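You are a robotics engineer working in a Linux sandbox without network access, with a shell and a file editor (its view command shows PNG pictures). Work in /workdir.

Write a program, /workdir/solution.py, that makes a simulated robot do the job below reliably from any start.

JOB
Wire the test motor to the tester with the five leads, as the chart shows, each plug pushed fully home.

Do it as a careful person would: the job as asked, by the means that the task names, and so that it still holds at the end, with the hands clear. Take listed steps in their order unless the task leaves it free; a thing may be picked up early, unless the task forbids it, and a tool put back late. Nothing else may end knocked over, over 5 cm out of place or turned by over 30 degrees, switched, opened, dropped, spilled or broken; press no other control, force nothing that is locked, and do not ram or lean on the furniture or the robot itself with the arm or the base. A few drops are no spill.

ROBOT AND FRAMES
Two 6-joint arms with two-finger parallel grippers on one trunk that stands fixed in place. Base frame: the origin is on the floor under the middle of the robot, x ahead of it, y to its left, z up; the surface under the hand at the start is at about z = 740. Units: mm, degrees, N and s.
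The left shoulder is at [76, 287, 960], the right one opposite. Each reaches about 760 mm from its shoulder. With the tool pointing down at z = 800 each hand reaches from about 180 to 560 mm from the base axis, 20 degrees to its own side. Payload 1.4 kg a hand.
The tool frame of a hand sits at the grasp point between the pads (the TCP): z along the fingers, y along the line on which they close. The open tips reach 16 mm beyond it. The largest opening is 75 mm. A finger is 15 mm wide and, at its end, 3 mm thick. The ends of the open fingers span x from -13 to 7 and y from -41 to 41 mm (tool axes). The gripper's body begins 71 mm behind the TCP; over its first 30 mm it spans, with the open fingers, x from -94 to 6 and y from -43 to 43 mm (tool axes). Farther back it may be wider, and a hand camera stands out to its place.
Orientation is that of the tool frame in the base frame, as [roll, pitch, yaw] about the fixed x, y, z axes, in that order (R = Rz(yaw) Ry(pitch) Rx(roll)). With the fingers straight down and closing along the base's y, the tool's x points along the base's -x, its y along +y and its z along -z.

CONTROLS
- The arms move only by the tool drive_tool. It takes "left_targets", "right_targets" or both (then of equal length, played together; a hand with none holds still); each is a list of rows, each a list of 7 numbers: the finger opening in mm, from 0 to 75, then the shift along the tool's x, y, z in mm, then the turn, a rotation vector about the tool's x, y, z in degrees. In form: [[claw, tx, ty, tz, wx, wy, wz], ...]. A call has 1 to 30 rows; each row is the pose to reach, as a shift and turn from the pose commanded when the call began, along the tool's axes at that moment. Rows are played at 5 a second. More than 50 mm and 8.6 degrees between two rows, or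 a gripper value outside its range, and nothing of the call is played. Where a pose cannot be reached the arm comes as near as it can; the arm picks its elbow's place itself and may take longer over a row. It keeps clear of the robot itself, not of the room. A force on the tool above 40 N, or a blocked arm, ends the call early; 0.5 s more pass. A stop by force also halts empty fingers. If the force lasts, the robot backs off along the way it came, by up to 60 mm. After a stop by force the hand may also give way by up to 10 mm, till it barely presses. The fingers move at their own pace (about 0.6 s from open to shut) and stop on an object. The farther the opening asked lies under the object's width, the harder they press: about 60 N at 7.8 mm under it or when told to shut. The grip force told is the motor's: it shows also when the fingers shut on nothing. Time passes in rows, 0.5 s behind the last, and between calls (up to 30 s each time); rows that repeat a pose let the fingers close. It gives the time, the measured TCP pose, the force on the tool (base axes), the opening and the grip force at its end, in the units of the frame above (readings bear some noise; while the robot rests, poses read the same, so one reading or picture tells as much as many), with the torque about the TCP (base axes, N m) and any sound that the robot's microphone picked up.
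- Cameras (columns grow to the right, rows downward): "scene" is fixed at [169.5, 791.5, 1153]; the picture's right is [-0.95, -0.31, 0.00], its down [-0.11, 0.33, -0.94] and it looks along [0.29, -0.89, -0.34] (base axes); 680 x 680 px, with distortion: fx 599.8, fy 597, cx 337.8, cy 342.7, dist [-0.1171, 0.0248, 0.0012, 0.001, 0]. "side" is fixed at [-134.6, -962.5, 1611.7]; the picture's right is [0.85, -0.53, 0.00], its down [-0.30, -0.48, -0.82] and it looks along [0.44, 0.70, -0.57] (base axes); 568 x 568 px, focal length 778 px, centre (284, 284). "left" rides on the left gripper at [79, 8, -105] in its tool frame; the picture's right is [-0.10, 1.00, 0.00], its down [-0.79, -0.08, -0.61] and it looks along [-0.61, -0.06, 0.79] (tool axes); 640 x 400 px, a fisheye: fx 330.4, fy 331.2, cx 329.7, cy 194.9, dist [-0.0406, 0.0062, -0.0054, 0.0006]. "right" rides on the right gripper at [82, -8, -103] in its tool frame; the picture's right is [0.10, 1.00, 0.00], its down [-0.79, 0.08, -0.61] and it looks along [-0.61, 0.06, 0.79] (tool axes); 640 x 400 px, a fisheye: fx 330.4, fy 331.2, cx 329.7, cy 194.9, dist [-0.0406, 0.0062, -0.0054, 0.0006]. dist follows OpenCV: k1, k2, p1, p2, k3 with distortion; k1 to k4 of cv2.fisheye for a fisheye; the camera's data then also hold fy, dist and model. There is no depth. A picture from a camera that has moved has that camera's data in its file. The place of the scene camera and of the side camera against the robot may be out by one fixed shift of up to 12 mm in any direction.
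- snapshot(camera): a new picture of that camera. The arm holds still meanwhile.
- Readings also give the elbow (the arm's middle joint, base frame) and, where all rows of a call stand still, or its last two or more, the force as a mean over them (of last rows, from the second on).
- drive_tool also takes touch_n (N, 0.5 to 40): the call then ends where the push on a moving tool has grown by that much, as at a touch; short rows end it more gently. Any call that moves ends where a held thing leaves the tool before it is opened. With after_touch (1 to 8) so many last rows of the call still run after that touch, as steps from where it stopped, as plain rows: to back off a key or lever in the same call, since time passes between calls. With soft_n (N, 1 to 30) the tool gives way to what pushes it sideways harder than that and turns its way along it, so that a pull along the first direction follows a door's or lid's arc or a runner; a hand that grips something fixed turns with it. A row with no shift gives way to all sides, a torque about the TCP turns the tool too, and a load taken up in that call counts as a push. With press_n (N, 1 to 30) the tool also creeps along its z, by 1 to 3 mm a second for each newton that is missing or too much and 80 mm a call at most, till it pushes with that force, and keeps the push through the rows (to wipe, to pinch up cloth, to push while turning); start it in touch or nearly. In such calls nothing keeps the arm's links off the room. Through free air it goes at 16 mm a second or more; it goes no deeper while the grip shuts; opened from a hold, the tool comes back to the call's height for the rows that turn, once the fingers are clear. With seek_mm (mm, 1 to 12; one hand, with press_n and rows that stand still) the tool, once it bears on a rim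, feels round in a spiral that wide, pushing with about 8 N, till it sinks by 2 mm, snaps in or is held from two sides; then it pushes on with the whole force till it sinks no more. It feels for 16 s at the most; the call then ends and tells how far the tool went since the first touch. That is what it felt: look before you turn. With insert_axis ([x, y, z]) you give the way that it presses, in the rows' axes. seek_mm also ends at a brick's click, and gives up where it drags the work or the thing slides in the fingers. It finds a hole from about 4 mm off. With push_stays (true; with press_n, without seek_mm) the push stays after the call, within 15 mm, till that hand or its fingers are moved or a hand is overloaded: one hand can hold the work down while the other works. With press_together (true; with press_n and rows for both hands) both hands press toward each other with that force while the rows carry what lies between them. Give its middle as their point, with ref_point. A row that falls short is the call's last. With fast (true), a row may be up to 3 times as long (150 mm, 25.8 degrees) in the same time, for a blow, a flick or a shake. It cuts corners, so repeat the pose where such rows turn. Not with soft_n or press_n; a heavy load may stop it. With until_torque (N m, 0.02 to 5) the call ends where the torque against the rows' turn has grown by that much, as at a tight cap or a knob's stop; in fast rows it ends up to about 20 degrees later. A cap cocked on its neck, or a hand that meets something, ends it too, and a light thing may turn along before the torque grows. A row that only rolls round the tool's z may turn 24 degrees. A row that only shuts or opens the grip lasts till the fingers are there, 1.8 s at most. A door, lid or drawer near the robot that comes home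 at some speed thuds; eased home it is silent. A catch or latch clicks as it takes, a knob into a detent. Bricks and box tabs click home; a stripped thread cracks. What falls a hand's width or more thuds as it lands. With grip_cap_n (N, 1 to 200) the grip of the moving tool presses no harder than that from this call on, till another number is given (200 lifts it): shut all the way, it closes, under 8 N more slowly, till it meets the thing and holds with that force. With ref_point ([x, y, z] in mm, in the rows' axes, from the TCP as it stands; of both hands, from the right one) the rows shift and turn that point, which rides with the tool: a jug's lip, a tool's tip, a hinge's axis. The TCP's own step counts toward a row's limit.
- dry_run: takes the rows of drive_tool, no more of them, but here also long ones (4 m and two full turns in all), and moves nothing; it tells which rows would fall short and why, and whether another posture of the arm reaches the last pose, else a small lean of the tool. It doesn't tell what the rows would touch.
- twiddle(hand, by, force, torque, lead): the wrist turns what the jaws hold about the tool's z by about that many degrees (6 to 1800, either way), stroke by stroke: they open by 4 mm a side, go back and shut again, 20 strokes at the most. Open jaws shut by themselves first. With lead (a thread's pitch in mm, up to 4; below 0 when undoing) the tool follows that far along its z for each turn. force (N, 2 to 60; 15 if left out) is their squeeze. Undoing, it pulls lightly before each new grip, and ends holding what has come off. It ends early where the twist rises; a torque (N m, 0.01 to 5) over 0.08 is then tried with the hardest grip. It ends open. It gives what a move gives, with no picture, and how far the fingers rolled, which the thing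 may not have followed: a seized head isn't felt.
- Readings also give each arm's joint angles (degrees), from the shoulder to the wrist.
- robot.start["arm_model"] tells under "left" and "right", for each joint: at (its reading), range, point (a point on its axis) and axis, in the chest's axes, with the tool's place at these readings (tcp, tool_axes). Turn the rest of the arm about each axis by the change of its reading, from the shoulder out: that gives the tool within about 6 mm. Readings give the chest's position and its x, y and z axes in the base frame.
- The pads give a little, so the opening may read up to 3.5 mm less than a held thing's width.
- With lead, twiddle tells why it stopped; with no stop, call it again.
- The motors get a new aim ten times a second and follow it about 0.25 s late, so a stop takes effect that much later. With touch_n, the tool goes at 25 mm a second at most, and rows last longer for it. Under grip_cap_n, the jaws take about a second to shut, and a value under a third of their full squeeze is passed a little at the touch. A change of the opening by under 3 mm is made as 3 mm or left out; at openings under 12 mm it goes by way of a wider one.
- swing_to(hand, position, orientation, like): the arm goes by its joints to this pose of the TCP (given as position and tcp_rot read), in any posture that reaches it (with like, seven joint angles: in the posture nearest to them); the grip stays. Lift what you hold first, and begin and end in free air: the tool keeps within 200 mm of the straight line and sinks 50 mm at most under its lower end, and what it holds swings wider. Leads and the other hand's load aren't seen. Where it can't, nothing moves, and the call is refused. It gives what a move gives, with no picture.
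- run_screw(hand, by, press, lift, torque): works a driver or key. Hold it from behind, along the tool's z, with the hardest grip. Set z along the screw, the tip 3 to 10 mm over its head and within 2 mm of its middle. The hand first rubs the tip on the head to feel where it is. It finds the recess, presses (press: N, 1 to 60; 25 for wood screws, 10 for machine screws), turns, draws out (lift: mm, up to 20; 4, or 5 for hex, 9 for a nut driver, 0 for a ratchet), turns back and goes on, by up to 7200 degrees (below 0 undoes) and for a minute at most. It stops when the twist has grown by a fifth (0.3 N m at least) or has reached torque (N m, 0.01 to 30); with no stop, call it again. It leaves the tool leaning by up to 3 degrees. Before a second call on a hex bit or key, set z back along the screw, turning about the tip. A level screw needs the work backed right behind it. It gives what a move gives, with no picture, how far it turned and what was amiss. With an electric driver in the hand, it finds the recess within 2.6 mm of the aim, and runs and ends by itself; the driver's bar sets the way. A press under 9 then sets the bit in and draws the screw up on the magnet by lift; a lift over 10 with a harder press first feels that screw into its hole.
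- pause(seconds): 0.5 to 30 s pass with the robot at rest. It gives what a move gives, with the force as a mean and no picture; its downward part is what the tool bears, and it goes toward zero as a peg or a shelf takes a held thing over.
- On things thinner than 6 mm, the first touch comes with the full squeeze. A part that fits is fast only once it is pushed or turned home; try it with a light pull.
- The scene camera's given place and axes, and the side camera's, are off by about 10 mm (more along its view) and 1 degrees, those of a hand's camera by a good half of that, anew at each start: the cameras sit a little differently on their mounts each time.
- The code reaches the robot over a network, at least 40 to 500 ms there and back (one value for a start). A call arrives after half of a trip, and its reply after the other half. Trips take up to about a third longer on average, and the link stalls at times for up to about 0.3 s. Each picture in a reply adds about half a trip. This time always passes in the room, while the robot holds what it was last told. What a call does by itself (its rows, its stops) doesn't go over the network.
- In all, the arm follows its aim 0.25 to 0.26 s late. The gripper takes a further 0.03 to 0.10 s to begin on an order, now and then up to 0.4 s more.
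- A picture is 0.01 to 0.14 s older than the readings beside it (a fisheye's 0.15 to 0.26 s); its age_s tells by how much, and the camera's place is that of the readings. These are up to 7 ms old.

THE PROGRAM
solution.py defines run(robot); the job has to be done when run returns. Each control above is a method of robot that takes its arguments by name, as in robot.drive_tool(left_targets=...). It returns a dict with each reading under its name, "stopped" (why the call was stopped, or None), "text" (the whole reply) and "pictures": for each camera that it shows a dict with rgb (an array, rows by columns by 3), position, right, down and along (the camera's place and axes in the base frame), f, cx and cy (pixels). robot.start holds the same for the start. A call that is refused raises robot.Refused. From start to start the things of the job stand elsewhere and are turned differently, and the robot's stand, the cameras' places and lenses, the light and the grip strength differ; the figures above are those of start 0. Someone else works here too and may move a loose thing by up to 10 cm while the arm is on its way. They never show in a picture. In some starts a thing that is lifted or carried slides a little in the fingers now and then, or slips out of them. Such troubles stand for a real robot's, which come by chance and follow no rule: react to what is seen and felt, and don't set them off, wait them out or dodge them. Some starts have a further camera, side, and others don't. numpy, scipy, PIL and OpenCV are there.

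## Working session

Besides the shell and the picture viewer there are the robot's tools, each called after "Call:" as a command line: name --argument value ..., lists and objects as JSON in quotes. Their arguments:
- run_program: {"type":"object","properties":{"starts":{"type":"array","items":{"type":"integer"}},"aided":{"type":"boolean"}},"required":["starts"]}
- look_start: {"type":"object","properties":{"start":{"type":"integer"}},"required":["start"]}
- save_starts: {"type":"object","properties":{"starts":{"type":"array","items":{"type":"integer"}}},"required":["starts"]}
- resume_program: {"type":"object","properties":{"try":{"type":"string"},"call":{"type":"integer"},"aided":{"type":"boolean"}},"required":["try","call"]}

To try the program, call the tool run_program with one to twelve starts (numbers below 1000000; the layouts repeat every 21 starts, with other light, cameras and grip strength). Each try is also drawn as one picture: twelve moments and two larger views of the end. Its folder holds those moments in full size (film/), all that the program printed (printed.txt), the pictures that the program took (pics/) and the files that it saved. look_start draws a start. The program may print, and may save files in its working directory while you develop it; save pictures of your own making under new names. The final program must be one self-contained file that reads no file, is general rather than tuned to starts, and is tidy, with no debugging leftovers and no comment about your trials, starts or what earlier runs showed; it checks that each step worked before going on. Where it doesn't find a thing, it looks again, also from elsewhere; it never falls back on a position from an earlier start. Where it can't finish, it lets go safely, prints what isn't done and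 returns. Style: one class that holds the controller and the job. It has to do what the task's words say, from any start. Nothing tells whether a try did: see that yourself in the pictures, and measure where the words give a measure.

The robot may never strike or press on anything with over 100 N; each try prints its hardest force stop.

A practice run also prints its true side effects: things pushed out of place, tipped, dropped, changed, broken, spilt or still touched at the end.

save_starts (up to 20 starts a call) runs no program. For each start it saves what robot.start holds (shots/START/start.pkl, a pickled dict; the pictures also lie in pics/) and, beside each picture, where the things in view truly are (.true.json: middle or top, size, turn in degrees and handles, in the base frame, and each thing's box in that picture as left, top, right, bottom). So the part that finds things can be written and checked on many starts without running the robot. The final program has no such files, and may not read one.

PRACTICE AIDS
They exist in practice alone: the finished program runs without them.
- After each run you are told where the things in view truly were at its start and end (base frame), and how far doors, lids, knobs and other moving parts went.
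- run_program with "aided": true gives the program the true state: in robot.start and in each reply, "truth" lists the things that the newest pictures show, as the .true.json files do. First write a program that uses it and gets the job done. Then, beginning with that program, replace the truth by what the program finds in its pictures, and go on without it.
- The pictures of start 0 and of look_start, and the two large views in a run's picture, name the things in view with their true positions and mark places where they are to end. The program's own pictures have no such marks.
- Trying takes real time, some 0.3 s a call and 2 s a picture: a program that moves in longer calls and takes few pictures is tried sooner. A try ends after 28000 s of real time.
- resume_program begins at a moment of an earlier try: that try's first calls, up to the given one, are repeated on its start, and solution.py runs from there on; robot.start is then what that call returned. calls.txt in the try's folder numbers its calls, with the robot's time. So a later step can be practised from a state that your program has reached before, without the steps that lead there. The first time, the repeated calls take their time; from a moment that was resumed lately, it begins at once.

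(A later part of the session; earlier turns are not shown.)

```bash
cd /workdir/dev; cat core.py
```

```text
"""Wire the test motor to the tester with five banana leads, guided by the hand cameras."""
import itertools
from collections import Counter, defaultdict
from types import SimpleNamespace

import cv2
import numpy as np
from scipy.optimize import least_squares, linear_sum_assignment
from scipy.spatial.transform import Rotation


class Unfinished(Exception):
    """The job cannot go on."""


class Wiring:
    HANDS = ("left", "right")
    PANELS = ("tester", "motor")
    JOINTS = [0, 1, 3, 4, 5, 6]
    STIFFNESS = np.radians([80, 80, 80, 10, 10, 10]) * 1000  # N mm per degree
    FRICTION = np.array([0.3, 0.8, 0.6, 0.5, 0.55, 0.5])  # degrees that each joint trails its command
    SAG = np.array([0, 0.15, 0, 0, 0, 0])  # degrees that the shoulder sags per 57 mm of the hand's leverage
    UP = np.array([0.0, 0.0, 1.0])
    TABLE = 740.0
    SOCKET_Z = TABLE + 45.0
    STAND_EDGE = 178.0
    BRINK = 228.0  # plugs this far before the sockets lie close to the bench's edge
    PITCH, RING, HOLE, LABEL_RISE = 45.0, 7.0, 2.1, 22.0
    LABEL_WIDTH = {"tester": 22, "motor": 11}
    RADIUS, HALF, PIN = 6.5, 15.0, 16.0
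    LYING_Z = TABLE + RADIUS
    FINGERTIP = np.array([6.5, 0.0, 16.0])
    TILT, HOVER = 41.0, 30.0
    BEHIND = -8.7  # where along a plug the fingers take it for plugging in
    HANGING = 14.0  # the gap of a plug that hangs in its socket by the tip
    TOUCH = 1.8  # how far above a grasp pose the hand reads when the bench bears it
    # The bulk behind each row of sockets, as boxes from the middle socket.
    BOXES = {"tester": [((0, -125, -45), (200, 125, 75))],
             "motor": [((0, -115, -45), (200, 115, 40)), ((35, -90, -45), (200, 110, 95))]}
    SHUT = 4.0  # an opening that grips a plug fully but cannot clamp a lead
    SURE = 2.1  # the quality from which a sighting is surely a plug
    # Viewpoints for the chart: offset from a panel, heading and tilt of the hand.
    CHART_VIEWS = [((-100, 0, 200), -15, 62), ((-140, 40, 170), -20, 66), ((-80, -20, 230), -10, 55)]
    # Viewpoints over the bench: offset from a panel, tilt of the hand, finger gap.
    OVERVIEWS = [((-190, 140, 175), 0, 12), ((-110, 90, 165), 5, 12), ((-175, 90, 105), -28, 75), ((-150, 270, 165), 0, 75),
                 ((-120, -20, 150), 12, 75), ((-165, 220, 120), -24, 12)]
    # Where the pin feels for the hole, sideways and upwards from where it is seen.
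    PROBES = [(0, 0), (0, -1.5), (0, 1.5), (1.7, 0), (-1.7, 0), (0, -4), (0, 3.5)]
    BENCH_RGB = np.array([112.0, 132.5, 105.0])
    # Per colour: hue range, least saturation, and the RGB mix that brings out its outline.
    COLOURS = {"brown": (13, 31, 0.38, (1, -1, 0)), "red": (-12, 11, 0.48, (1, -1, 0)),
               "yellow": (35, 70, 0.40, (0.5, 0.5, -1)), "green": (104, 138, 0.34, (-0.5, 1, -0.5)),
               "blue": (200, 240, 0.38, (-0.5, -0.5, 1))}

    def __init__(self, robot):
        self.robot = robot
        self.state = robot.start
        self.model = robot.start["arm_model"]
        self.aim = {h: self.reading(h) for h in self.HANDS}
        self.opening = {h: 75.0 for h in self.HANDS}
        self.offsets = {h: np.zeros(6) for h in self.HANDS}
        self.mount, self.gain, self.panels, self.labels, self.filled = {}, {}, {}, {}, {}
        self.wording, self.biases, self.stand_edge, self.snapped = defaultdict(list), {}, self.STAND_EDGE, False
        self.chart, self.clutter, self.sightings, self.phantoms, self.missed = {}, {}, {}, [], []
        self.failures, self.setbacks, self.misjudged = Counter(), Counter(), Counter()
        self.shifted_ends, self.shifted_last = Counter(), set()
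        for h in self.HANDS:
            picture = robot.start["pictures"][h]
            R, p = self.reading(h)
            axes = Rotation.from_matrix(np.array([picture[k] for k in ("right", "down", "along")]).T)
            self.mount[h] = R.T @ axes.as_matrix(), R.T @ (picture["position"] - p)
            self.gain[h] = np.ones(3)

    # ------------------------------------------------------------------ geometry

    @staticmethod
    def turn(degrees):
        return cv2.Rodrigues(np.radians(np.asarray(degrees, float)))[0]

    @staticmethod
    def turned(R):
        return Rotation.from_matrix(R).as_rotvec(degrees=True)

    @staticmethod
    def unit(v):
        return v / np.linalg.norm(v, axis=-1, keepdims=True)

    def frame(self, yaw, pitch=0.0, roll=0.0):
        """Axes whose x points along a heading, raised by pitch."""
        return self.turn([0, 0, yaw]) @ self.turn([0, -pitch, 0]) @ self.turn([roll, 0, 0])

    def tool(self, yaw, tilt, roll=0.0):
        """Fingers down, then leant towards the heading by tilt and rolled about the heading."""
        return self.frame(yaw, 0, roll) @ self.turn([0, -tilt, 0]) @ np.diag([-1.0, 1.0, -1.0])

    def shifted(self, pose, twist):
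        return self.turn(twist[3:]) @ pose[0], pose[1] + twist[:3]

    def twist(self, start, end):
        return np.r_[end[1] - start[1], self.turned(end[0] @ start[0].T)]

    @staticmethod
    def compose(outer, inner):
        return outer[0] @ inner[0], outer[1] + outer[0] @ inner[1]

    @staticmethod
    def inverse(pose):
        return pose[0].T, -pose[0].T @ pose[1]

    @staticmethod
    def heading(pose):
        return np.degrees(np.arctan2(pose[0][1, 0], pose[0][0, 0]))

    @staticmethod
    def slope(pose):
        return np.degrees(np.arcsin(pose[0][2, 0]))

    # ------------------------------------------------------------------ arm model

    def joints(self, hand):
        return np.array(self.state[hand + "_joint angles"])[self.JOINTS]

    def chain(self, hand, q):
        """Tool pose and Jacobian (per degree) at the joint angles q."""
        model = self.model[hand]
        R, t, points, axes = np.eye(3), np.array(self.state["chest position"]), [], []
        for angle, j in zip(q, self.JOINTS):
            point, axis = np.array(model["point"][j]), self.unit(np.array(model["axis"][j]))
            points.append(R @ point + t)
            axes.append(R @ axis)
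            step = self.turn(axis * (angle - model["at"][j]))
            R, t = R @ step, t + R @ (point - step @ point)
        tcp = R @ model["tcp"] + t
        jacobian = np.c_[np.radians(np.cross(axes, tcp - points)), axes].T
        return (R @ np.array(model["tool_axes"]).T, tcp), jacobian

    def solve(self, hand, pose):
        """Joint angles for a pose, and the degrees left to the nearest joint limit."""
        low, high = np.array(self.model[hand]["range"])[self.JOINTS].T
        side = 1 if hand == "left" else -1
        bearing = np.degrees(np.arctan2(300 - side * pose[1][1], pose[1][0] - 60))
        q = np.array([bearing, 35.0, 105.0, 35.0, 90.0, 0.0])
        weight = np.array([1, 1, 1, 3, 3, 3.0])
        for _ in range(30):
            reached, jacobian = self.chain(hand, q)
            error, jacobian = self.twist(reached, pose) * weight, jacobian * weight[:, None]
            if np.linalg.norm(error) < 0.3:
                return q, min(np.min(q - low), np.min(high - q), q[2] - 18)
            step = np.linalg.solve(jacobian.T @ jacobian + 0.02 * np.eye(6), jacobian.T @ error)
            q += step * min(1, 30 / np.abs(step).max())
        return q, -90.0

    def reading(self, hand):
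        R = Rotation.from_euler("xyz", self.state[hand + "_tcp_rot"], degrees=True).as_matrix()
        return R, np.array(self.state[hand + "_position"], float)

    def pose(self, hand):
        """Where the tool is, with the joints' calibrated offsets and their sag added to the reading."""
        jacobian = self.chain(hand, self.joints(hand))[1]
        return self.shifted(self.reading(hand), jacobian @ self.unread(hand, jacobian))

    def unread(self, hand, jacobian):
        """How much farther each joint is turned than it reads."""
        return self.offsets[hand] - self.SAG * (jacobian[2] + 5)

    # ------------------------------------------------------------------ pictures

    def look(self, hand):
        return self.view(hand, self.robot.snapshot(camera=hand)["pictures"][hand])

    def view(self, hand, picture):
        rgb = cv2.GaussianBlur(picture["rgb"].astype(np.float32), (0, 0), 0.7) * self.gain[hand]
        view = SimpleNamespace(hand=hand, rgb=rgb.astype(np.float32), tool=self.pose(hand),
                               reading=self.reading(hand), jacobian=self.chain(hand, self.joints(hand))[1],
                               gap=self.state[hand + "_finger_gap"], dist=picture["dist"], marks={},
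                               focal=np.array([picture["f"], picture["fy"]]),
                               centre=np.array([picture["cx"], picture["cy"]]))
        view.grey = np.log(view.rgb.mean(axis=2) + 12)
        return view

    def mended(self, view):
        """The view with the yellow painted back where sunlight has burnt a plug out to white."""
        rgb = view.rgb
        glare = cv2.morphologyEx(np.uint8(rgb[..., :2].min(axis=2) > 218), cv2.MORPH_OPEN, np.ones((5, 5)))
        _, blobs, stats, _ = cv2.connectedComponentsWithStats(glare)
        area, fringe = stats[:, cv2.CC_STAT_AREA], cv2.dilate(self.mask(rgb, "yellow"), np.ones((9, 9)))
        rgb[((np.bincount(blobs.ravel(), fringe.ravel()) > 0.2 * area) & (area < 3500))[blobs], 2] = 100
        return view

    def camera(self, view):
        (R, p), (Rc, pc) = view.tool, self.mount[view.hand]
        return R @ Rc, p + R @ pc

    @staticmethod
    def bend(view, angle):
        return 1 + sum(k * angle ** (2 * n + 2) for n, k in enumerate(view.dist))

    def project(self, view, points):
        R, p = self.camera(view)
        local = (points - p) @ R
        off = np.hypot(local[..., :1], local[..., 1:2]) + 1e-9
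        angle = np.minimum(np.arctan2(off, local[..., 2:]), 1.5)
        return view.centre + view.focal * local[..., :2] / off * angle * self.bend(view, angle)

    def rays(self, view, pixels):
        flat = (pixels - view.centre) / view.focal
        off = angle = np.linalg.norm(flat, axis=-1, keepdims=True) + 1e-9
        for _ in range(6):
            angle = off / self.bend(view, angle)
        return np.concatenate([flat / off * np.sin(angle), np.cos(angle)], axis=-1) @ self.camera(view)[0].T

    def on_level(self, view, pixels, z):
        origin, rays = self.camera(view)[1], self.rays(view, pixels)
        return origin + rays * (z - origin[2]) / np.minimum(rays[..., 2:], -0.02)

    @staticmethod
    def sample(image, pixels, outside=0.0):
        grid = pixels.reshape(-1, pixels.shape[-2], 2).astype(np.float32)
        values = cv2.remap(image, grid, None, cv2.INTER_LINEAR, borderValue=[outside] * 4)
        return values.reshape(pixels.shape[:-1] + image.shape[2:])

    def balance(self, view):
        """Set the camera's colour gains so that the bench top shows its known colour."""
        hue, saturation, value = cv2.split(cv2.cvtColor(view.rgb, cv2.COLOR_RGB2HSV))
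        bench = (hue > 70) & (hue < 170) & (saturation > 0.12) & (value > 60) & (value < 220)
        seen = np.median(view.rgb[bench], axis=0)
        change = self.BENCH_RGB / seen * seen.sum() / self.BENCH_RGB.sum()
        self.gain[view.hand] = self.gain[view.hand] * change
        view.rgb = (view.rgb * change).astype(np.float32)

    def mask(self, rgb, colour):
        low, high, least, _ = self.COLOURS[colour]
        hue, saturation, value = cv2.split(cv2.cvtColor(rgb, cv2.COLOR_RGB2HSV))
        found = ((hue - low) % 360 < high - low) & (saturation > least) & (value * saturation > 17)
        return found.astype(np.float32)

    def edges(self, image, pixels, normals, reach):
        """Along each normal: where the image falls (or its colour changes) most steeply, and by how much per pixel."""
        steps = np.arange(-reach - 1.5, reach + 1.6, 0.5)
        profile = self.sample(image, pixels[:, None] + normals[:, None] * steps[:, None], np.nan)
        fall = np.nan_to_num(profile[:, :-2] - profile[:, 2:])
        fall = fall if image.ndim == 2 else np.linalg.norm(fall, axis=2)
        steps = steps[1:-1]
        liking = np.exp(-0.5 * (steps / (reach + 0.5)) ** 2)
        peak = 2 + np.argmax((fall * liking)[:, 2:-2], axis=1)
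        window = peak[:, None] + np.arange(-2, 3)
        near = np.take_along_axis(fall, window, axis=1)
        weight = np.maximum(near - 0.6 * near[:, 2:3], 0) + 1e-9
        return (weight * steps[window]).sum(axis=1) / weight.sum(axis=1), near[:, 2]

    def fit(self, view, outline, sigma, reaches):
        """Adjust a model until its outline lies on the picture's edges.

        outline(x) gives a function from parameters to 3D points, and per point: a point just
        outside the outline, a step along it, the image to search and the least fall that counts.
        Returns the parameters and which points found their edge."""
        x = np.zeros(len(sigma))
        for reach in reaches:
            place, beyond, along, image, least = outline(x)
            points = place(x)
            pixels = self.project(view, points)
            normals = self.unit(self.project(view, points + along) - pixels)[:, ::-1] * [1, -1]
            normals *= np.sign(np.sum((self.project(view, beyond) - pixels) * normals, axis=1))[:, None]
            shift, fall = self.edges(image, pixels, normals, reach)
            seen = fall > (least(pixels + normals * shift[:, None], normals) if callable(least) else least)
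            slopes = np.array([np.sum((self.project(view, place(x + 0.01 * s * e)) - pixels) * normals, axis=1)
                               for s, e in zip(sigma, np.eye(len(x)))]).T * 100
            step = np.zeros(len(x))
            for _ in range(6):
                miss = shift - slopes @ step
                weight = seen / (1 + (miss / (0.3 * reach)) ** 2)
                step = np.linalg.solve((slopes.T * weight) @ slopes + np.eye(len(x)),
                                       (slopes.T * weight) @ shift - x / sigma)
            x = x + step * sigma
        return x, seen & (np.abs(miss) < 1.0)

    # ------------------------------------------------------------------ fingers

    def calibrate_mount(self, view):
        """Correct the camera's place on the hand from the outline of the open fingers."""
        R, p = view.tool
        lines = [((6.5, 3, 14), (6.5, 8, -13), (0, 1, 0)), ((6.5, 8, -13), (6.5, 17, -35), (0, 1, 0)),
                 ((-6.3, 0, 14), (-35, 0, -19), (0, -1, 0)), ((6.5, 0.5, 16), (6.5, 2.5, 16), (0, 0, 1))]
        points, beyond, along = [], [], []
        for side in (1, -1):
            for (a, b, out), count in zip(lines, (14, 10, 18, 5)):
                line = np.linspace(a, b, count) + [0, view.gap / 2, 0]
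                points.append(line * [1, side, 1])
                beyond.append((line + out) * [1, side, 1])
                along.append(np.tile(np.subtract(b, a) * [1, side, 1] * 0.02, (count, 1)))
        points, beyond, along = (np.vstack(v) @ R.T for v in (points, beyond, along))
        Rc = self.camera(view)[0]
        span = np.arange(-16, 16.1, 1.0)
< truncated lines 294-429 >
...ets": [[float(self.opening[hand]), *(R0.T @ (p - p0)).tolist(), *self.turned(R0.T @ R).tolist()]
                                    for R, p in path]}

    def drive(self, hand, path, **options):
        """Play a list of commanded poses; tells whether the arm got through them."""
        for first in range(0, len(path), 30):
            part = path[first:first + 30]
            self.state = self.robot.drive_tool(**self.rows(hand, part), **options)
            self.aim[hand] = part[-1]
            self.snapped |= "snap" in str(self.state.get("heard"))
            if self.state["stopped"] or "out of reach" in self.state["text"]:
                self.note("STOP", hand, self.state["stopped"], [v for k, v in self.state.items() if "out of reach" in k])
                self.aim[hand] = self.reading(hand)
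                return False
        return True

    def line(self, start, end, step=45.0):
        twist = self.twist(start, end)
        count = int(max(np.linalg.norm(twist[:3]) / step, np.linalg.norm(twist[3:]) / 8.0)) + 1
        return [self.shifted(start, twist * k / count) for k in range(1, count + 1)]

    def moved(self, hand, turns):
        """The pose that the hand would read with its joints turned from where they are."""
        q = self.joints(hand)
        return self.shifted(self.reading(hand), self.twist(self.chain(hand, q)[0], self.chain(hand, q + turns)[0]))

    def turns(self, hand, pose):
        """The joint turns that lead from the hand's reading to a nearby pose."""
        turns = np.zeros(6)
        for _ in range(4):
            jacobian = self.chain(hand, self.joints(hand) + turns)[1]
            step = np.linalg.solve(jacobian.T @ jacobian + 1e-4 * np.eye(6), jacobian.T @ self.twist(self.moved(hand, turns), pose))
            turns += step * min(1, 15 / (np.abs(step).max() + 1e-9))
        return turns

    def turns_to(self, hand, pose):
        """The joint turns that take the tool to a nearby true pose."""
        return self.turns(hand, self.shifted(pose, -self.twist(self.reading(hand), self.pose(hand))))

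    def glide(self, hand, end, step, **options):
        """Command a straight line and let the arm come to rest."""
        return self.drive(hand, self.line(self.aim[hand], end, step) + [end] * 2, **options)

    def ease(self, hand, pose, step=8.0, **options):
        """Go straight to a nearby true pose, commanding as much more as the joints' friction holds back."""
        turns = self.turns_to(hand, pose)
        return self.glide(hand, self.moved(hand, turns + np.clip(turns / 0.3, -1, 1) * self.FRICTION), step, **options)

    def travel(self, hand, goal, held=None):
        """Swing the arm by its joints to a true pose, over whatever stands in the way."""
        start, gap = self.pose(hand), max(self.opening[hand], self.state[hand + "_finger_gap"])
        first, last = self.joints(hand), self.solve(hand, goal)[0]
        first = first + self.unread(hand, self.chain(hand, first)[1])
        needed, best = min(12, self.clearance([start, goal], gap, held).min() - 2), (-np.inf, None)
        far = np.linalg.norm((goal[1] - start[1])[:2]) > 40 or np.linalg.norm(self.twist(start, goal)[3:]) > 30
        for height, back in itertools.product((0, 85, 120, 160, 200)[int(far):], (0, 35)):
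            corners = [first]
            for R, p in (start, goal):
                rise = self.TABLE + height - (p + R @ self.FINGERTIP)[2]
                q, margin = self.solve(hand, (R, p + [-back * (p[0] > self.front() - 100), 0, max(rise, 0)]))
                corners += [q] if margin > 2 and (rise > 0 or back) else []
            path = self.joint_path(hand, corners + [last], 22 if held else 36)
            poses = [self.chain(hand, q)[0] for q in path]
            tips = [(p + R @ self.FINGERTIP)[2] - self.TABLE for R, p in poses]
            room = min(self.clearance(poses, gap, held).min(), needed + min(tips) + 3 - min(tips[0], tips[-1], 45))
            best = max(best, (room, path), key=lambda option: option[0])
            if room >= needed:
                break
        self.note("travel", hand, len(best[1]), "room %.0f need %.0f" % (best[0], needed), height, back, only=best[0] < needed)
        poses = [self.chain(hand, q - self.unread(hand, self.chain(hand, q)[1]))[0] for q in best[1]]
        lag, rows = self.twist(poses[0], self.aim[hand]), [self.aim[hand]]
        for share, pose in zip(np.linspace(1, 0, len(poses))[1:], poses[1:]):
            rows += self.line(rows[-1], self.shifted(pose, lag * share))
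        return self.drive(hand, rows[1:] + rows[-1:] * 3)

    def joint_path(self, hand, corners, step):
        path = corners[:1]
        for a, b in zip(corners, corners[1:]):
            twist = np.abs(self.chain(hand, (a + b) / 2)[1] @ (b - a))
            count = int(max(np.linalg.norm(twist[:3]) / step, np.linalg.norm(twist[3:]) / 6)) + 1
            path += list(np.linspace(a, b, count + 1)[1:])
        return path

    def grip(self, hand, opening):
        self.opening[hand] = opening
        self.drive(hand, [self.aim[hand]] * 3)

    def realign(self, hand):
        """Command the pose that the hand reads: relative moves let the commanded pose stray from the one on record."""
        pose, position, orientation = self.reading(hand), self.state[hand + "_position"], self.state[hand + "_tcp_rot"]
        try:
            self.state = self.robot.swing_to(hand=hand, position=list(position), orientation=list(orientation),
                                             like=list(self.state[hand + "_joint angles"]))
            self.aim[hand] = pose
        except self.robot.Refused:
            self.note("REFUSED realign")

    # ------------------------------------------------------------------ sockets

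    def socket(self, panel, index):
        R, p = self.panels[panel]
        return p + R[:, 1] * self.PITCH * (2 - index)

    def ring_template(self, panel, per_mm):
        half = int(round(10 * per_mm))
        radius = np.hypot(*np.mgrid[-half:half + 1, -half:half + 1]) / per_mm
        levels = (0.2, 1.0, 0.0) if panel == "tester" else (0.0, 0.55, 1.0)
        return np.interp(radius, (self.HOLE - 0.7, self.HOLE + 0.7, self.RING - 0.7, self.RING + 0.7),
                         (levels[0], levels[1], levels[1], levels[2])).astype(np.float32)

    def face(self, pose, width, height, per_mm):
        """Grid of points on an upright face, as someone in front of it sees them."""
        down, right = np.mgrid[-height * per_mm:height * per_mm + 1, -width * per_mm:width * per_mm + 1] / per_mm
        return pose[1] - right[..., None] * pose[0][:, 1] - down[..., None] * pose[0][:, 2]

    def find_panel(self, view, panel):
        """Search a picture for the panel's row of five rings; its rough pose, or None."""
        eye = self.camera(view)[1]
        grid = self.face((np.eye(3), eye + [330, 0, -160]), 420, 130, 1)
        flat = self.sample(view.grey, self.project(view, grid))
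        score = np.max([cv2.matchTemplate(cv2.copyMakeBorder(flat, *[len(t) // 2] * 4, cv2.BORDER_REPLICATE), t,
                                          cv2.TM_CCOEFF_NORMED)
                        for t in (self.ring_template(panel, scale) for scale in (0.75, 0.9, 1.1, 1.35))], axis=0)
        contrast = cv2.dilate(flat, np.ones((17, 17))) - cv2.erode(flat, np.ones((17, 17)))
        peaks = np.argwhere((score == cv2.dilate(score, np.ones((15, 15)))) & (score > 0.5) & (contrast > 0.25))
        peaks = peaks[np.argsort(-score[tuple(peaks.T)])[:60]]
        best = 0.0, None
        for a in peaks:
            for b in peaks:
                rise, length = b - a
                if 110 < length < 290 and abs(rise) < 0.15 * length:
                    gaps = np.linalg.norm((np.linspace(a, b, 5)[:, None] - peaks) * [2, 1], axis=2)
                    total = score[tuple(peaks[gaps.argmin(axis=1)].T)].sum()
                    if gaps.min(axis=1).max() < 0.035 * length and total > best[0]:
                        middle = grid[tuple(peaks[gaps[2].argmin()])]
                        best = total, eye + (middle - eye) * 4 * self.PITCH / np.hypot(rise, length)
        return None if best[0] < 3.2 else (np.eye(3), best[1])

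    def past_hand(self, view, plug=None):
        """Where a picture is not hidden by the fingers or a held plug."""
        R, p = view.tool
        hidden = np.zeros(view.grey.shape, np.uint8)
        tip = [(6.5, 0, 16), (6.5, 3, 16), (-4.5, 0, 16), (-4.5, 3, 16), (6.5, 8, -13), (6.5, 0, -13), (-30, 0, -13)]
        root = [(6.5, 8, -13), (6.5, 0, -13), (-30, 0, -13), (-66, 0, -46), (6.5, 0, -60), (6.5, 28, -60)]
        solids = [p + ((np.array(part) + [0, view.gap / 2, 0]) * [1, side, 1]) @ R.T
                  for part in (tip, root) for side in (1, -1)]
        if plug:
            circle = np.array([[0, np.cos(a), np.sin(a)] for a in np.radians(range(0, 360, 20))])
            for back, front, radius in ((-self.HALF, self.HALF, self.RADIUS), (0, self.HALF + self.PIN, 2)):
                solids.append(plug[1] + np.vstack([circle * radius + [s, 0, 0] for s in (back, front)]) @ plug[0].T)
        for solid in solids:
            cv2.fillConvexPoly(hidden, cv2.convexHull(self.project(view, solid).round().astype(np.int32)), 1)
        return 1 - hidden.astype(np.float32)

    def clear_view(self, view, plug=None):
        """Where a picture can show the panels: no finger, lead or plug in front."""
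        plain = np.ptp(view.rgb, axis=2) < 0.4 * view.rgb.max(axis=2) + 14
        return cv2.erode(self.past_hand(view, plug) * plain, np.ones((3, 3)))

    def mark(self, key):
        """Middle of a socket's ring, (panel, index), or of the label over it, (panel, index, "label")."""
        return self.socket(*key[:2]) + self.UP * self.LABEL_RISE * (len(key) > 2)

    def find_marks(self, view, panel, reach, plug=None):
        """Pixels of a panel's free rings and its labels, searched within reach of where they are expected."""
        clear, scores, grids = self.clear_view(view, plug), {}, {}
        templates = {(panel, index): self.ring_template(panel, 2) for index in range(5) if (panel, index) not in self.filled}
        templates.update({key: label for key, label in self.labels.items() if key[0] == panel})
        for key, template in templates.items():
            rows, columns = np.array(template.shape) // 2
            pixels = self.project(view, self.face((self.panels[panel][0], self.mark(key)),
                                                  reach + columns // 2, reach + rows // 2, 2))
            flat, weight = self.sample(view.grey, pixels), self.sample(clear, pixels)
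            flat -= flat.mean()

            def summed(image, kernel):
                return cv2.matchTemplate(image, kernel, cv2.TM_CCORR).astype(float)

            ones = np.ones_like(template)
            count = summed(weight, ones) + 1e-3
            mean_i, mean_t = summed(weight * flat, ones) / count, summed(weight, template) / count
            var_i = np.maximum(summed(weight * flat ** 2, ones) / count - mean_i ** 2, 0) + 0.05 ** 2
            var_t = np.maximum(summed(weight, template ** 2) / count - mean_t ** 2, 0) + 0.05 ** 2
            match = (summed(weight * flat, template) / count - mean_i * mean_t) / np.sqrt(var_i * var_t)
            enough = template.size * (0.7 if key in self.labels else 0.25)
            scores[key] = (match * np.minimum(count / enough, 1)).astype(np.float32)
            grids[key] = pixels[rows:-rows, columns:-columns].astype(np.float32)
        size = 2 * int(reach / 2 + 2) + 1
        together = sum(np.maximum(cv2.dilate(s, np.ones((size, size))) - 0.4, 0) ** 2 for s in scores.values())
        middle = np.array(np.unravel_index(np.argmax(cv2.GaussianBlur(together, (0, 0), 2)), together.shape))
        near = np.abs(np.moveaxis(np.indices(together.shape), 0, 2) - middle).max(axis=2) <= size // 2 + 1
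        near[[0, -1]] = near[:, [0, -1]] = False
        marks = {}
        for key, score in scores.items():
            r, c = np.unravel_index(np.argmax(np.where(near, score, -1)), score.shape)
            if score[r, c] > 0.68 and score[r, c] >= score[r - 1:r + 2, c - 1:c + 2].max():
                fine = [0.5 * (a - b) / (a + b - 2 * score[r, c] - 1e-9)
                        for a, b in (score[r, [c - 1, c + 1]], score[[r - 1, r + 1], c])]
                marks[key] = self.sample(grids[key], np.array([[[c + fine[0], r + fine[1]]]]))[0, 0]
        return marks

    def sight(self, view, panels, reach, least):
        """Note with a picture the rings that it shows of some panels, for the calibration."""
        for panel in panels:
            rings = self.find_marks(view, panel, reach)
            view.marks = {key: pixel for key, pixel in view.marks.items() if key[0] != panel}
            view.marks.update(rings if len(rings) >= least else {})

    def calibrate_arms(self, views):
        """Find the joints' offsets and the panels' places that explain all sightings of the rings."""

        def misses(x):
            self.offsets = dict(zip(self.HANDS, x[:12].reshape(2, 6)))
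            for name, (px, py, yaw) in zip(self.PANELS, x[12:18].reshape(2, 3)):
                self.panels[name] = self.frame(yaw), np.array([px, py, self.SOCKET_Z])
            result = [x[:12] / np.tile([0.7, 0.7, 0.7, 2, 2, 2], 2), (x - start)[12:18] / 50, x[[14, 17]] / 8, x[18:] / 0.2]
            for view, play in zip(views, x[18:].reshape(-1, 6)):
                view.tool = self.shifted(view.reading, view.jacobian @ (self.unread(view.hand, view.jacobian) + play))
                result.append(self.softened(self.mark_misses(view) / 0.4))
            return np.concatenate(result)

        places = [(*self.panels[name][1][:2], self.heading(self.panels[name])) for name in self.PANELS]
        start = np.r_[self.offsets["left"], self.offsets["right"], np.ravel(places), np.zeros(6 * len(views))]
        misses(least_squares(misses, start, max_nfev=25).x)
        self.stand_edge = self.STAND_EDGE + np.mean([view.tool[1][0] - view.reading[1][0] for view in views])

    def mark_misses(self, view):
        points = np.reshape([self.mark(key) for key in view.marks], (-1, 3))
        return self.project(view, points).ravel() - np.ravel(list(view.marks.values()))

    @staticmethod
    def softened(miss):
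        return miss / (1 + (miss / 3) ** 2) ** 0.25

    def locate(self, view, panel, reach, plug=None):
        """Correct a view's tool pose by the panel's marks that it shows; tells whether there were enough of them."""
        start, sigma = view.tool, np.array([6, 6, 6, 0.7, 0.4, 0.7])
        view.marks = self.find_marks(view, panel, reach, plug and self.compose(view.tool, plug))

        def misses(x):
            view.tool = self.shifted(start, x * sigma)
            return np.r_[x, self.softened(self.mark_misses(view) / 0.3)]

        if len(view.marks) >= 3:
            misses(least_squares(misses, np.zeros(6)).x)
        return len(view.marks) >= 3
```

```bash
cd /workdir/dev; sed -n 292,432p core.py
```

```text
        Rc = self.camera(view)[0]
        span = np.arange(-16, 16.1, 1.0)
        shifts = np.stack(np.meshgrid(span, span, span[::4]), axis=-1).reshape(-1, 1, 3) @ Rc.T
        outward = beyond - points
        contrast = [self.sample(view.grey, self.project(view, p + shifts + points + outward * s)) for s in (1, -1)]
        start = p + shifts[np.argmax(np.clip(contrast[0] - contrast[1], -0.2, 0.5).sum(axis=1)), 0]
        x, found = self.fit(view, lambda x: (lambda y: start + y + points, start + x + beyond, along, -view.grey, 0.05),
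                            np.full(3, 5.0), (4, 3, 2, 2))
        if found.mean() > 0.55:
            self.mount[view.hand] = self.mount[view.hand][0], self.mount[view.hand][1] - R.T @ (start + x - p)
        return found.mean()

    # ------------------------------------------------------------------ plugs

    def silhouette(self, eye):
        """Edges of a plug's body as seen from eye, in the plug's axes: points, points beyond them, steps along them."""
        facing = np.arctan2(eye[2], eye[1])
        limb = np.arccos(self.RADIUS / max(np.hypot(eye[1], eye[2]), self.RADIUS + 0.1))
        rows = []
        for angle in (facing - limb, facing + limb):
            radial = np.array([0, np.cos(angle), np.sin(angle)])
            rows += [([s, 0, 0] + self.RADIUS * radial, radial, [0.3, 0, 0]) for s in np.linspace(-14, 14, 12)]
        for sign in (-1, 1):
            end_seen = sign * eye[0] > self.HALF
            for angle in np.radians(np.arange(5, 360, 10)):
                radial = np.array([0, np.cos(facing + angle), np.sin(facing + angle)])
                near_side = np.cos(angle) > np.cos(limb)
                if near_side != end_seen or (end_seen and abs(self.unit(eye)[0]) > 0.8):
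                    rows.append(([sign * self.HALF, 0, 0] + (self.RADIUS - 0.2) * radial, radial + [sign * (not near_side or not end_seen), 0, 0],
                                 [0, -0.3 * radial[2], 0.3 * radial[1]]))
        points, outward, along = (np.array(v, float) for v in zip(*rows))
        return points, points + 0.3 * outward, along

    def tint(self, view, colour):
        """An image that is high where a colour shows, in light and in shade."""
        return np.log(view.rgb + 15) @ np.array(self.COLOURS[colour][3], np.float32)

    def fit_plug(self, view, colour, plug, sigma, reaches=(3, 2, 2)):
        """Refine a plug's pose (x towards the pin, origin amid the body); sigma is for xyz, pitch and yaw.

        Returns the pose and the share of its edges that were found."""
        image = np.dstack([np.log(view.rgb + 15), 2 * self.tint(view, colour)])

        def posed(x):
            return plug[0] @ self.frame(x[4], x[3]), plug[1] + plug[0] @ x[:3]

        def outline(x):
            R, p = posed(x)
            points, beyond, along = self.silhouette(R.T @ (self.camera(view)[1] - p))
            return lambda y: points @ posed(y)[0].T + posed(y)[1], beyond @ R.T + p, along @ R.T, image, 0.07

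        x, found = self.fit(view, outline, np.array(sigma, float), reaches)
        return posed(x), found.mean()

    def search_plug(self, view, colour, plug, along, across, up, pitches=(0,), yaws=(0,)):
        """Among poses shifted and turned from a plug's, the one whose edges show best with its colour inside: (score, pose)."""
        image = np.dstack([np.log(view.rgb + 15), self.tint(view, colour)])
        places = plug[1] + np.array(list(itertools.product(along, across, up))) @ plug[0].T
        options = []
        for pitch, yaw in itertools.product(pitches, yaws):
            R = plug[0] @ self.frame(yaw, pitch)
            points, beyond, step = self.silhouette(R.T @ (self.camera(view)[1] - plug[1]))
            middle, outer, further = (self.project(view, v @ R.T + plug[1]) for v in (points, beyond, points + step))
            normals = self.unit(further - middle)[:, ::-1] * [1, -1]
            normals *= 1.5 * np.sign(np.sum((outer - middle) * normals, axis=1, keepdims=True))
            pixels = self.project(view, places[:, None] + points @ R.T)
            fall = np.nan_to_num(self.sample(image, pixels - normals, np.nan) - self.sample(image, pixels + normals, np.nan))
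            score = (np.minimum(np.linalg.norm(fall[..., :3], axis=2), 0.4) + 2 * np.clip(fall[..., 3], -0.2, 0.2)).mean(axis=1)
            options.append((score.max(), (R, places[score.argmax()])))
        return max(options, key=lambda option: option[0])

    def cable_lead(self, view, colour, plug):
        """How much more of a lead's colour shows behind a plug than before it, in square millimetres."""
        R, p = plug
        eye = self.camera(view)[1]
        right = self.unit(np.cross(p - eye, R[:, 0]))
        down = self.unit(np.cross(p - eye, right))
        disc = np.array([a * right + b * down for a in range(-9, 10) for b in range(-9, 10) if np.hypot(a, b) < 9.5])
        mask = self.mask(view.rgb, colour)
        body = self.project(view, self.silhouette(R.T @ (eye - p))[0] * [1.08, 1.15, 1.15] @ R.T + p)
        cv2.fillConvexPoly(mask, cv2.convexHull(body.round().astype(np.int32)), 0)
        behind, before = (self.sample(mask, self.project(view, p + s * R[:, 0] + disc)).sum() for s in (-31, 31))
        return behind - before

    def likeness(self, view, mask, R, p):
        """How well plugs at the poses R[i], p[i] match a colour mask; 1 is perfect."""
        eye = self.unit(self.camera(view)[1] - p)
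        axis = R[..., 0]
        across = self.unit(np.cross(eye, axis))
        stretch = np.abs(np.sum(eye * axis, axis=-1, keepdims=True))
        stretch = np.minimum(stretch / np.sqrt(1.0001 - stretch ** 2), 5) * self.RADIUS

        def share(spots, push=0):
            points = np.stack([p + axis * (s + push * stretch) + across * w for s, w in spots], axis=-2)
            return self.sample(mask, self.project(view, points)).mean(axis=-1)

        body = share([(s, w) for s in (-13, -7, 0, 7, 13) for w in (-4, 0, 4)])
        flanks = share([(s, w) for s in (-12, -4, 4, 12) for w in (-10, 10)])
        ahead = share([(s, w) for s in (19, 23, 28) for w in (-3, 0, 3)], 1)
        tail = share([(-18, 0), (-21, 0), (-24, 0)], -0.7)
        shoulders = share([(s, w) for s in (-20, -24) for w in (-6.5, 6.5)], -0.7)
        return 0.75 * body + 0.25 * tail - 0.7 * flanks - 0.5 * ahead - 0.25 * shoulders

    def lying_plugs(self, view, colour):
        """Plugs of a colour that lie on the bench, best first, as (likeness, pose)."""
        mask = self.mask(view.rgb, colour)
        solid = cv2.morphologyEx(mask.astype(np.uint8), cv2.MORPH_CLOSE, np.ones((2, 2), np.uint8))
        depth = cv2.distanceTransform(solid, cv2.DIST_L2, 5)
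        on_bench = cv2.blur(np.float32(view.rgb[..., 1] > view.rgb[..., 0] + 3), (41, 41)) > 0.25
        rows, columns = np.nonzero((depth > 2.1) & on_bench & (cv2.blur(mask, (71, 71)) < 0.3))
        if not len(rows):
            return []
        spots = self.on_level(view, np.c_[columns, rows], self.LYING_Z)
        distance = np.linalg.norm(spots - self.camera(view)[1], axis=1)
        thick = depth[rows, columns] * distance / view.focal[0]
        keep = (thick > 3.6) & (thick < 11) & (distance < 520)
        spots, thick = spots[keep], thick[keep]
        headings = np.array([self.frame(yaw) for yaw in range(0, 360, 10)])
        grid = np.array([[a, b, 0] for a in (-12, -8, -4, 0, 4, 8, 12) for b in (-2, 0, 2)], float)
        plugs = []
        while len(spots) and len(plugs) < 10:
            spot = spots[np.argmax(thick)]
            spot = spots[np.linalg.norm(spots - spot, axis=1) < 22].mean(axis=0)
            R = np.repeat(headings, len(grid), axis=0)
            p = spot + np.einsum("hij,gj->hgi", headings, grid).reshape(-1, 3)
            score = self.likeness(view, mask, R, p)
            best = np.argmax(score)
            plugs.append((score[best], (R[best], p[best])))
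            keep = np.linalg.norm(spots - spot, axis=1) > 26
            keep[np.argmax(thick)] = False
            spots, thick = spots[keep], thick[keep]
        return sorted((plug for plug in plugs if plug[0] > 0.45), key=lambda plug: -plug[0])

    # ------------------------------------------------------------------ motion

    def rows(self, hand, path):
        R0, p0 = self.aim[hand]
        return {hand + "_targets": [[float(self.opening[hand]), *(R0.T @ (p - p0)).tolist(), *self.turned(R0.T @ R).tolist()]
                                    for R, p in path]}

    def drive(self, hand, path, **options):
```

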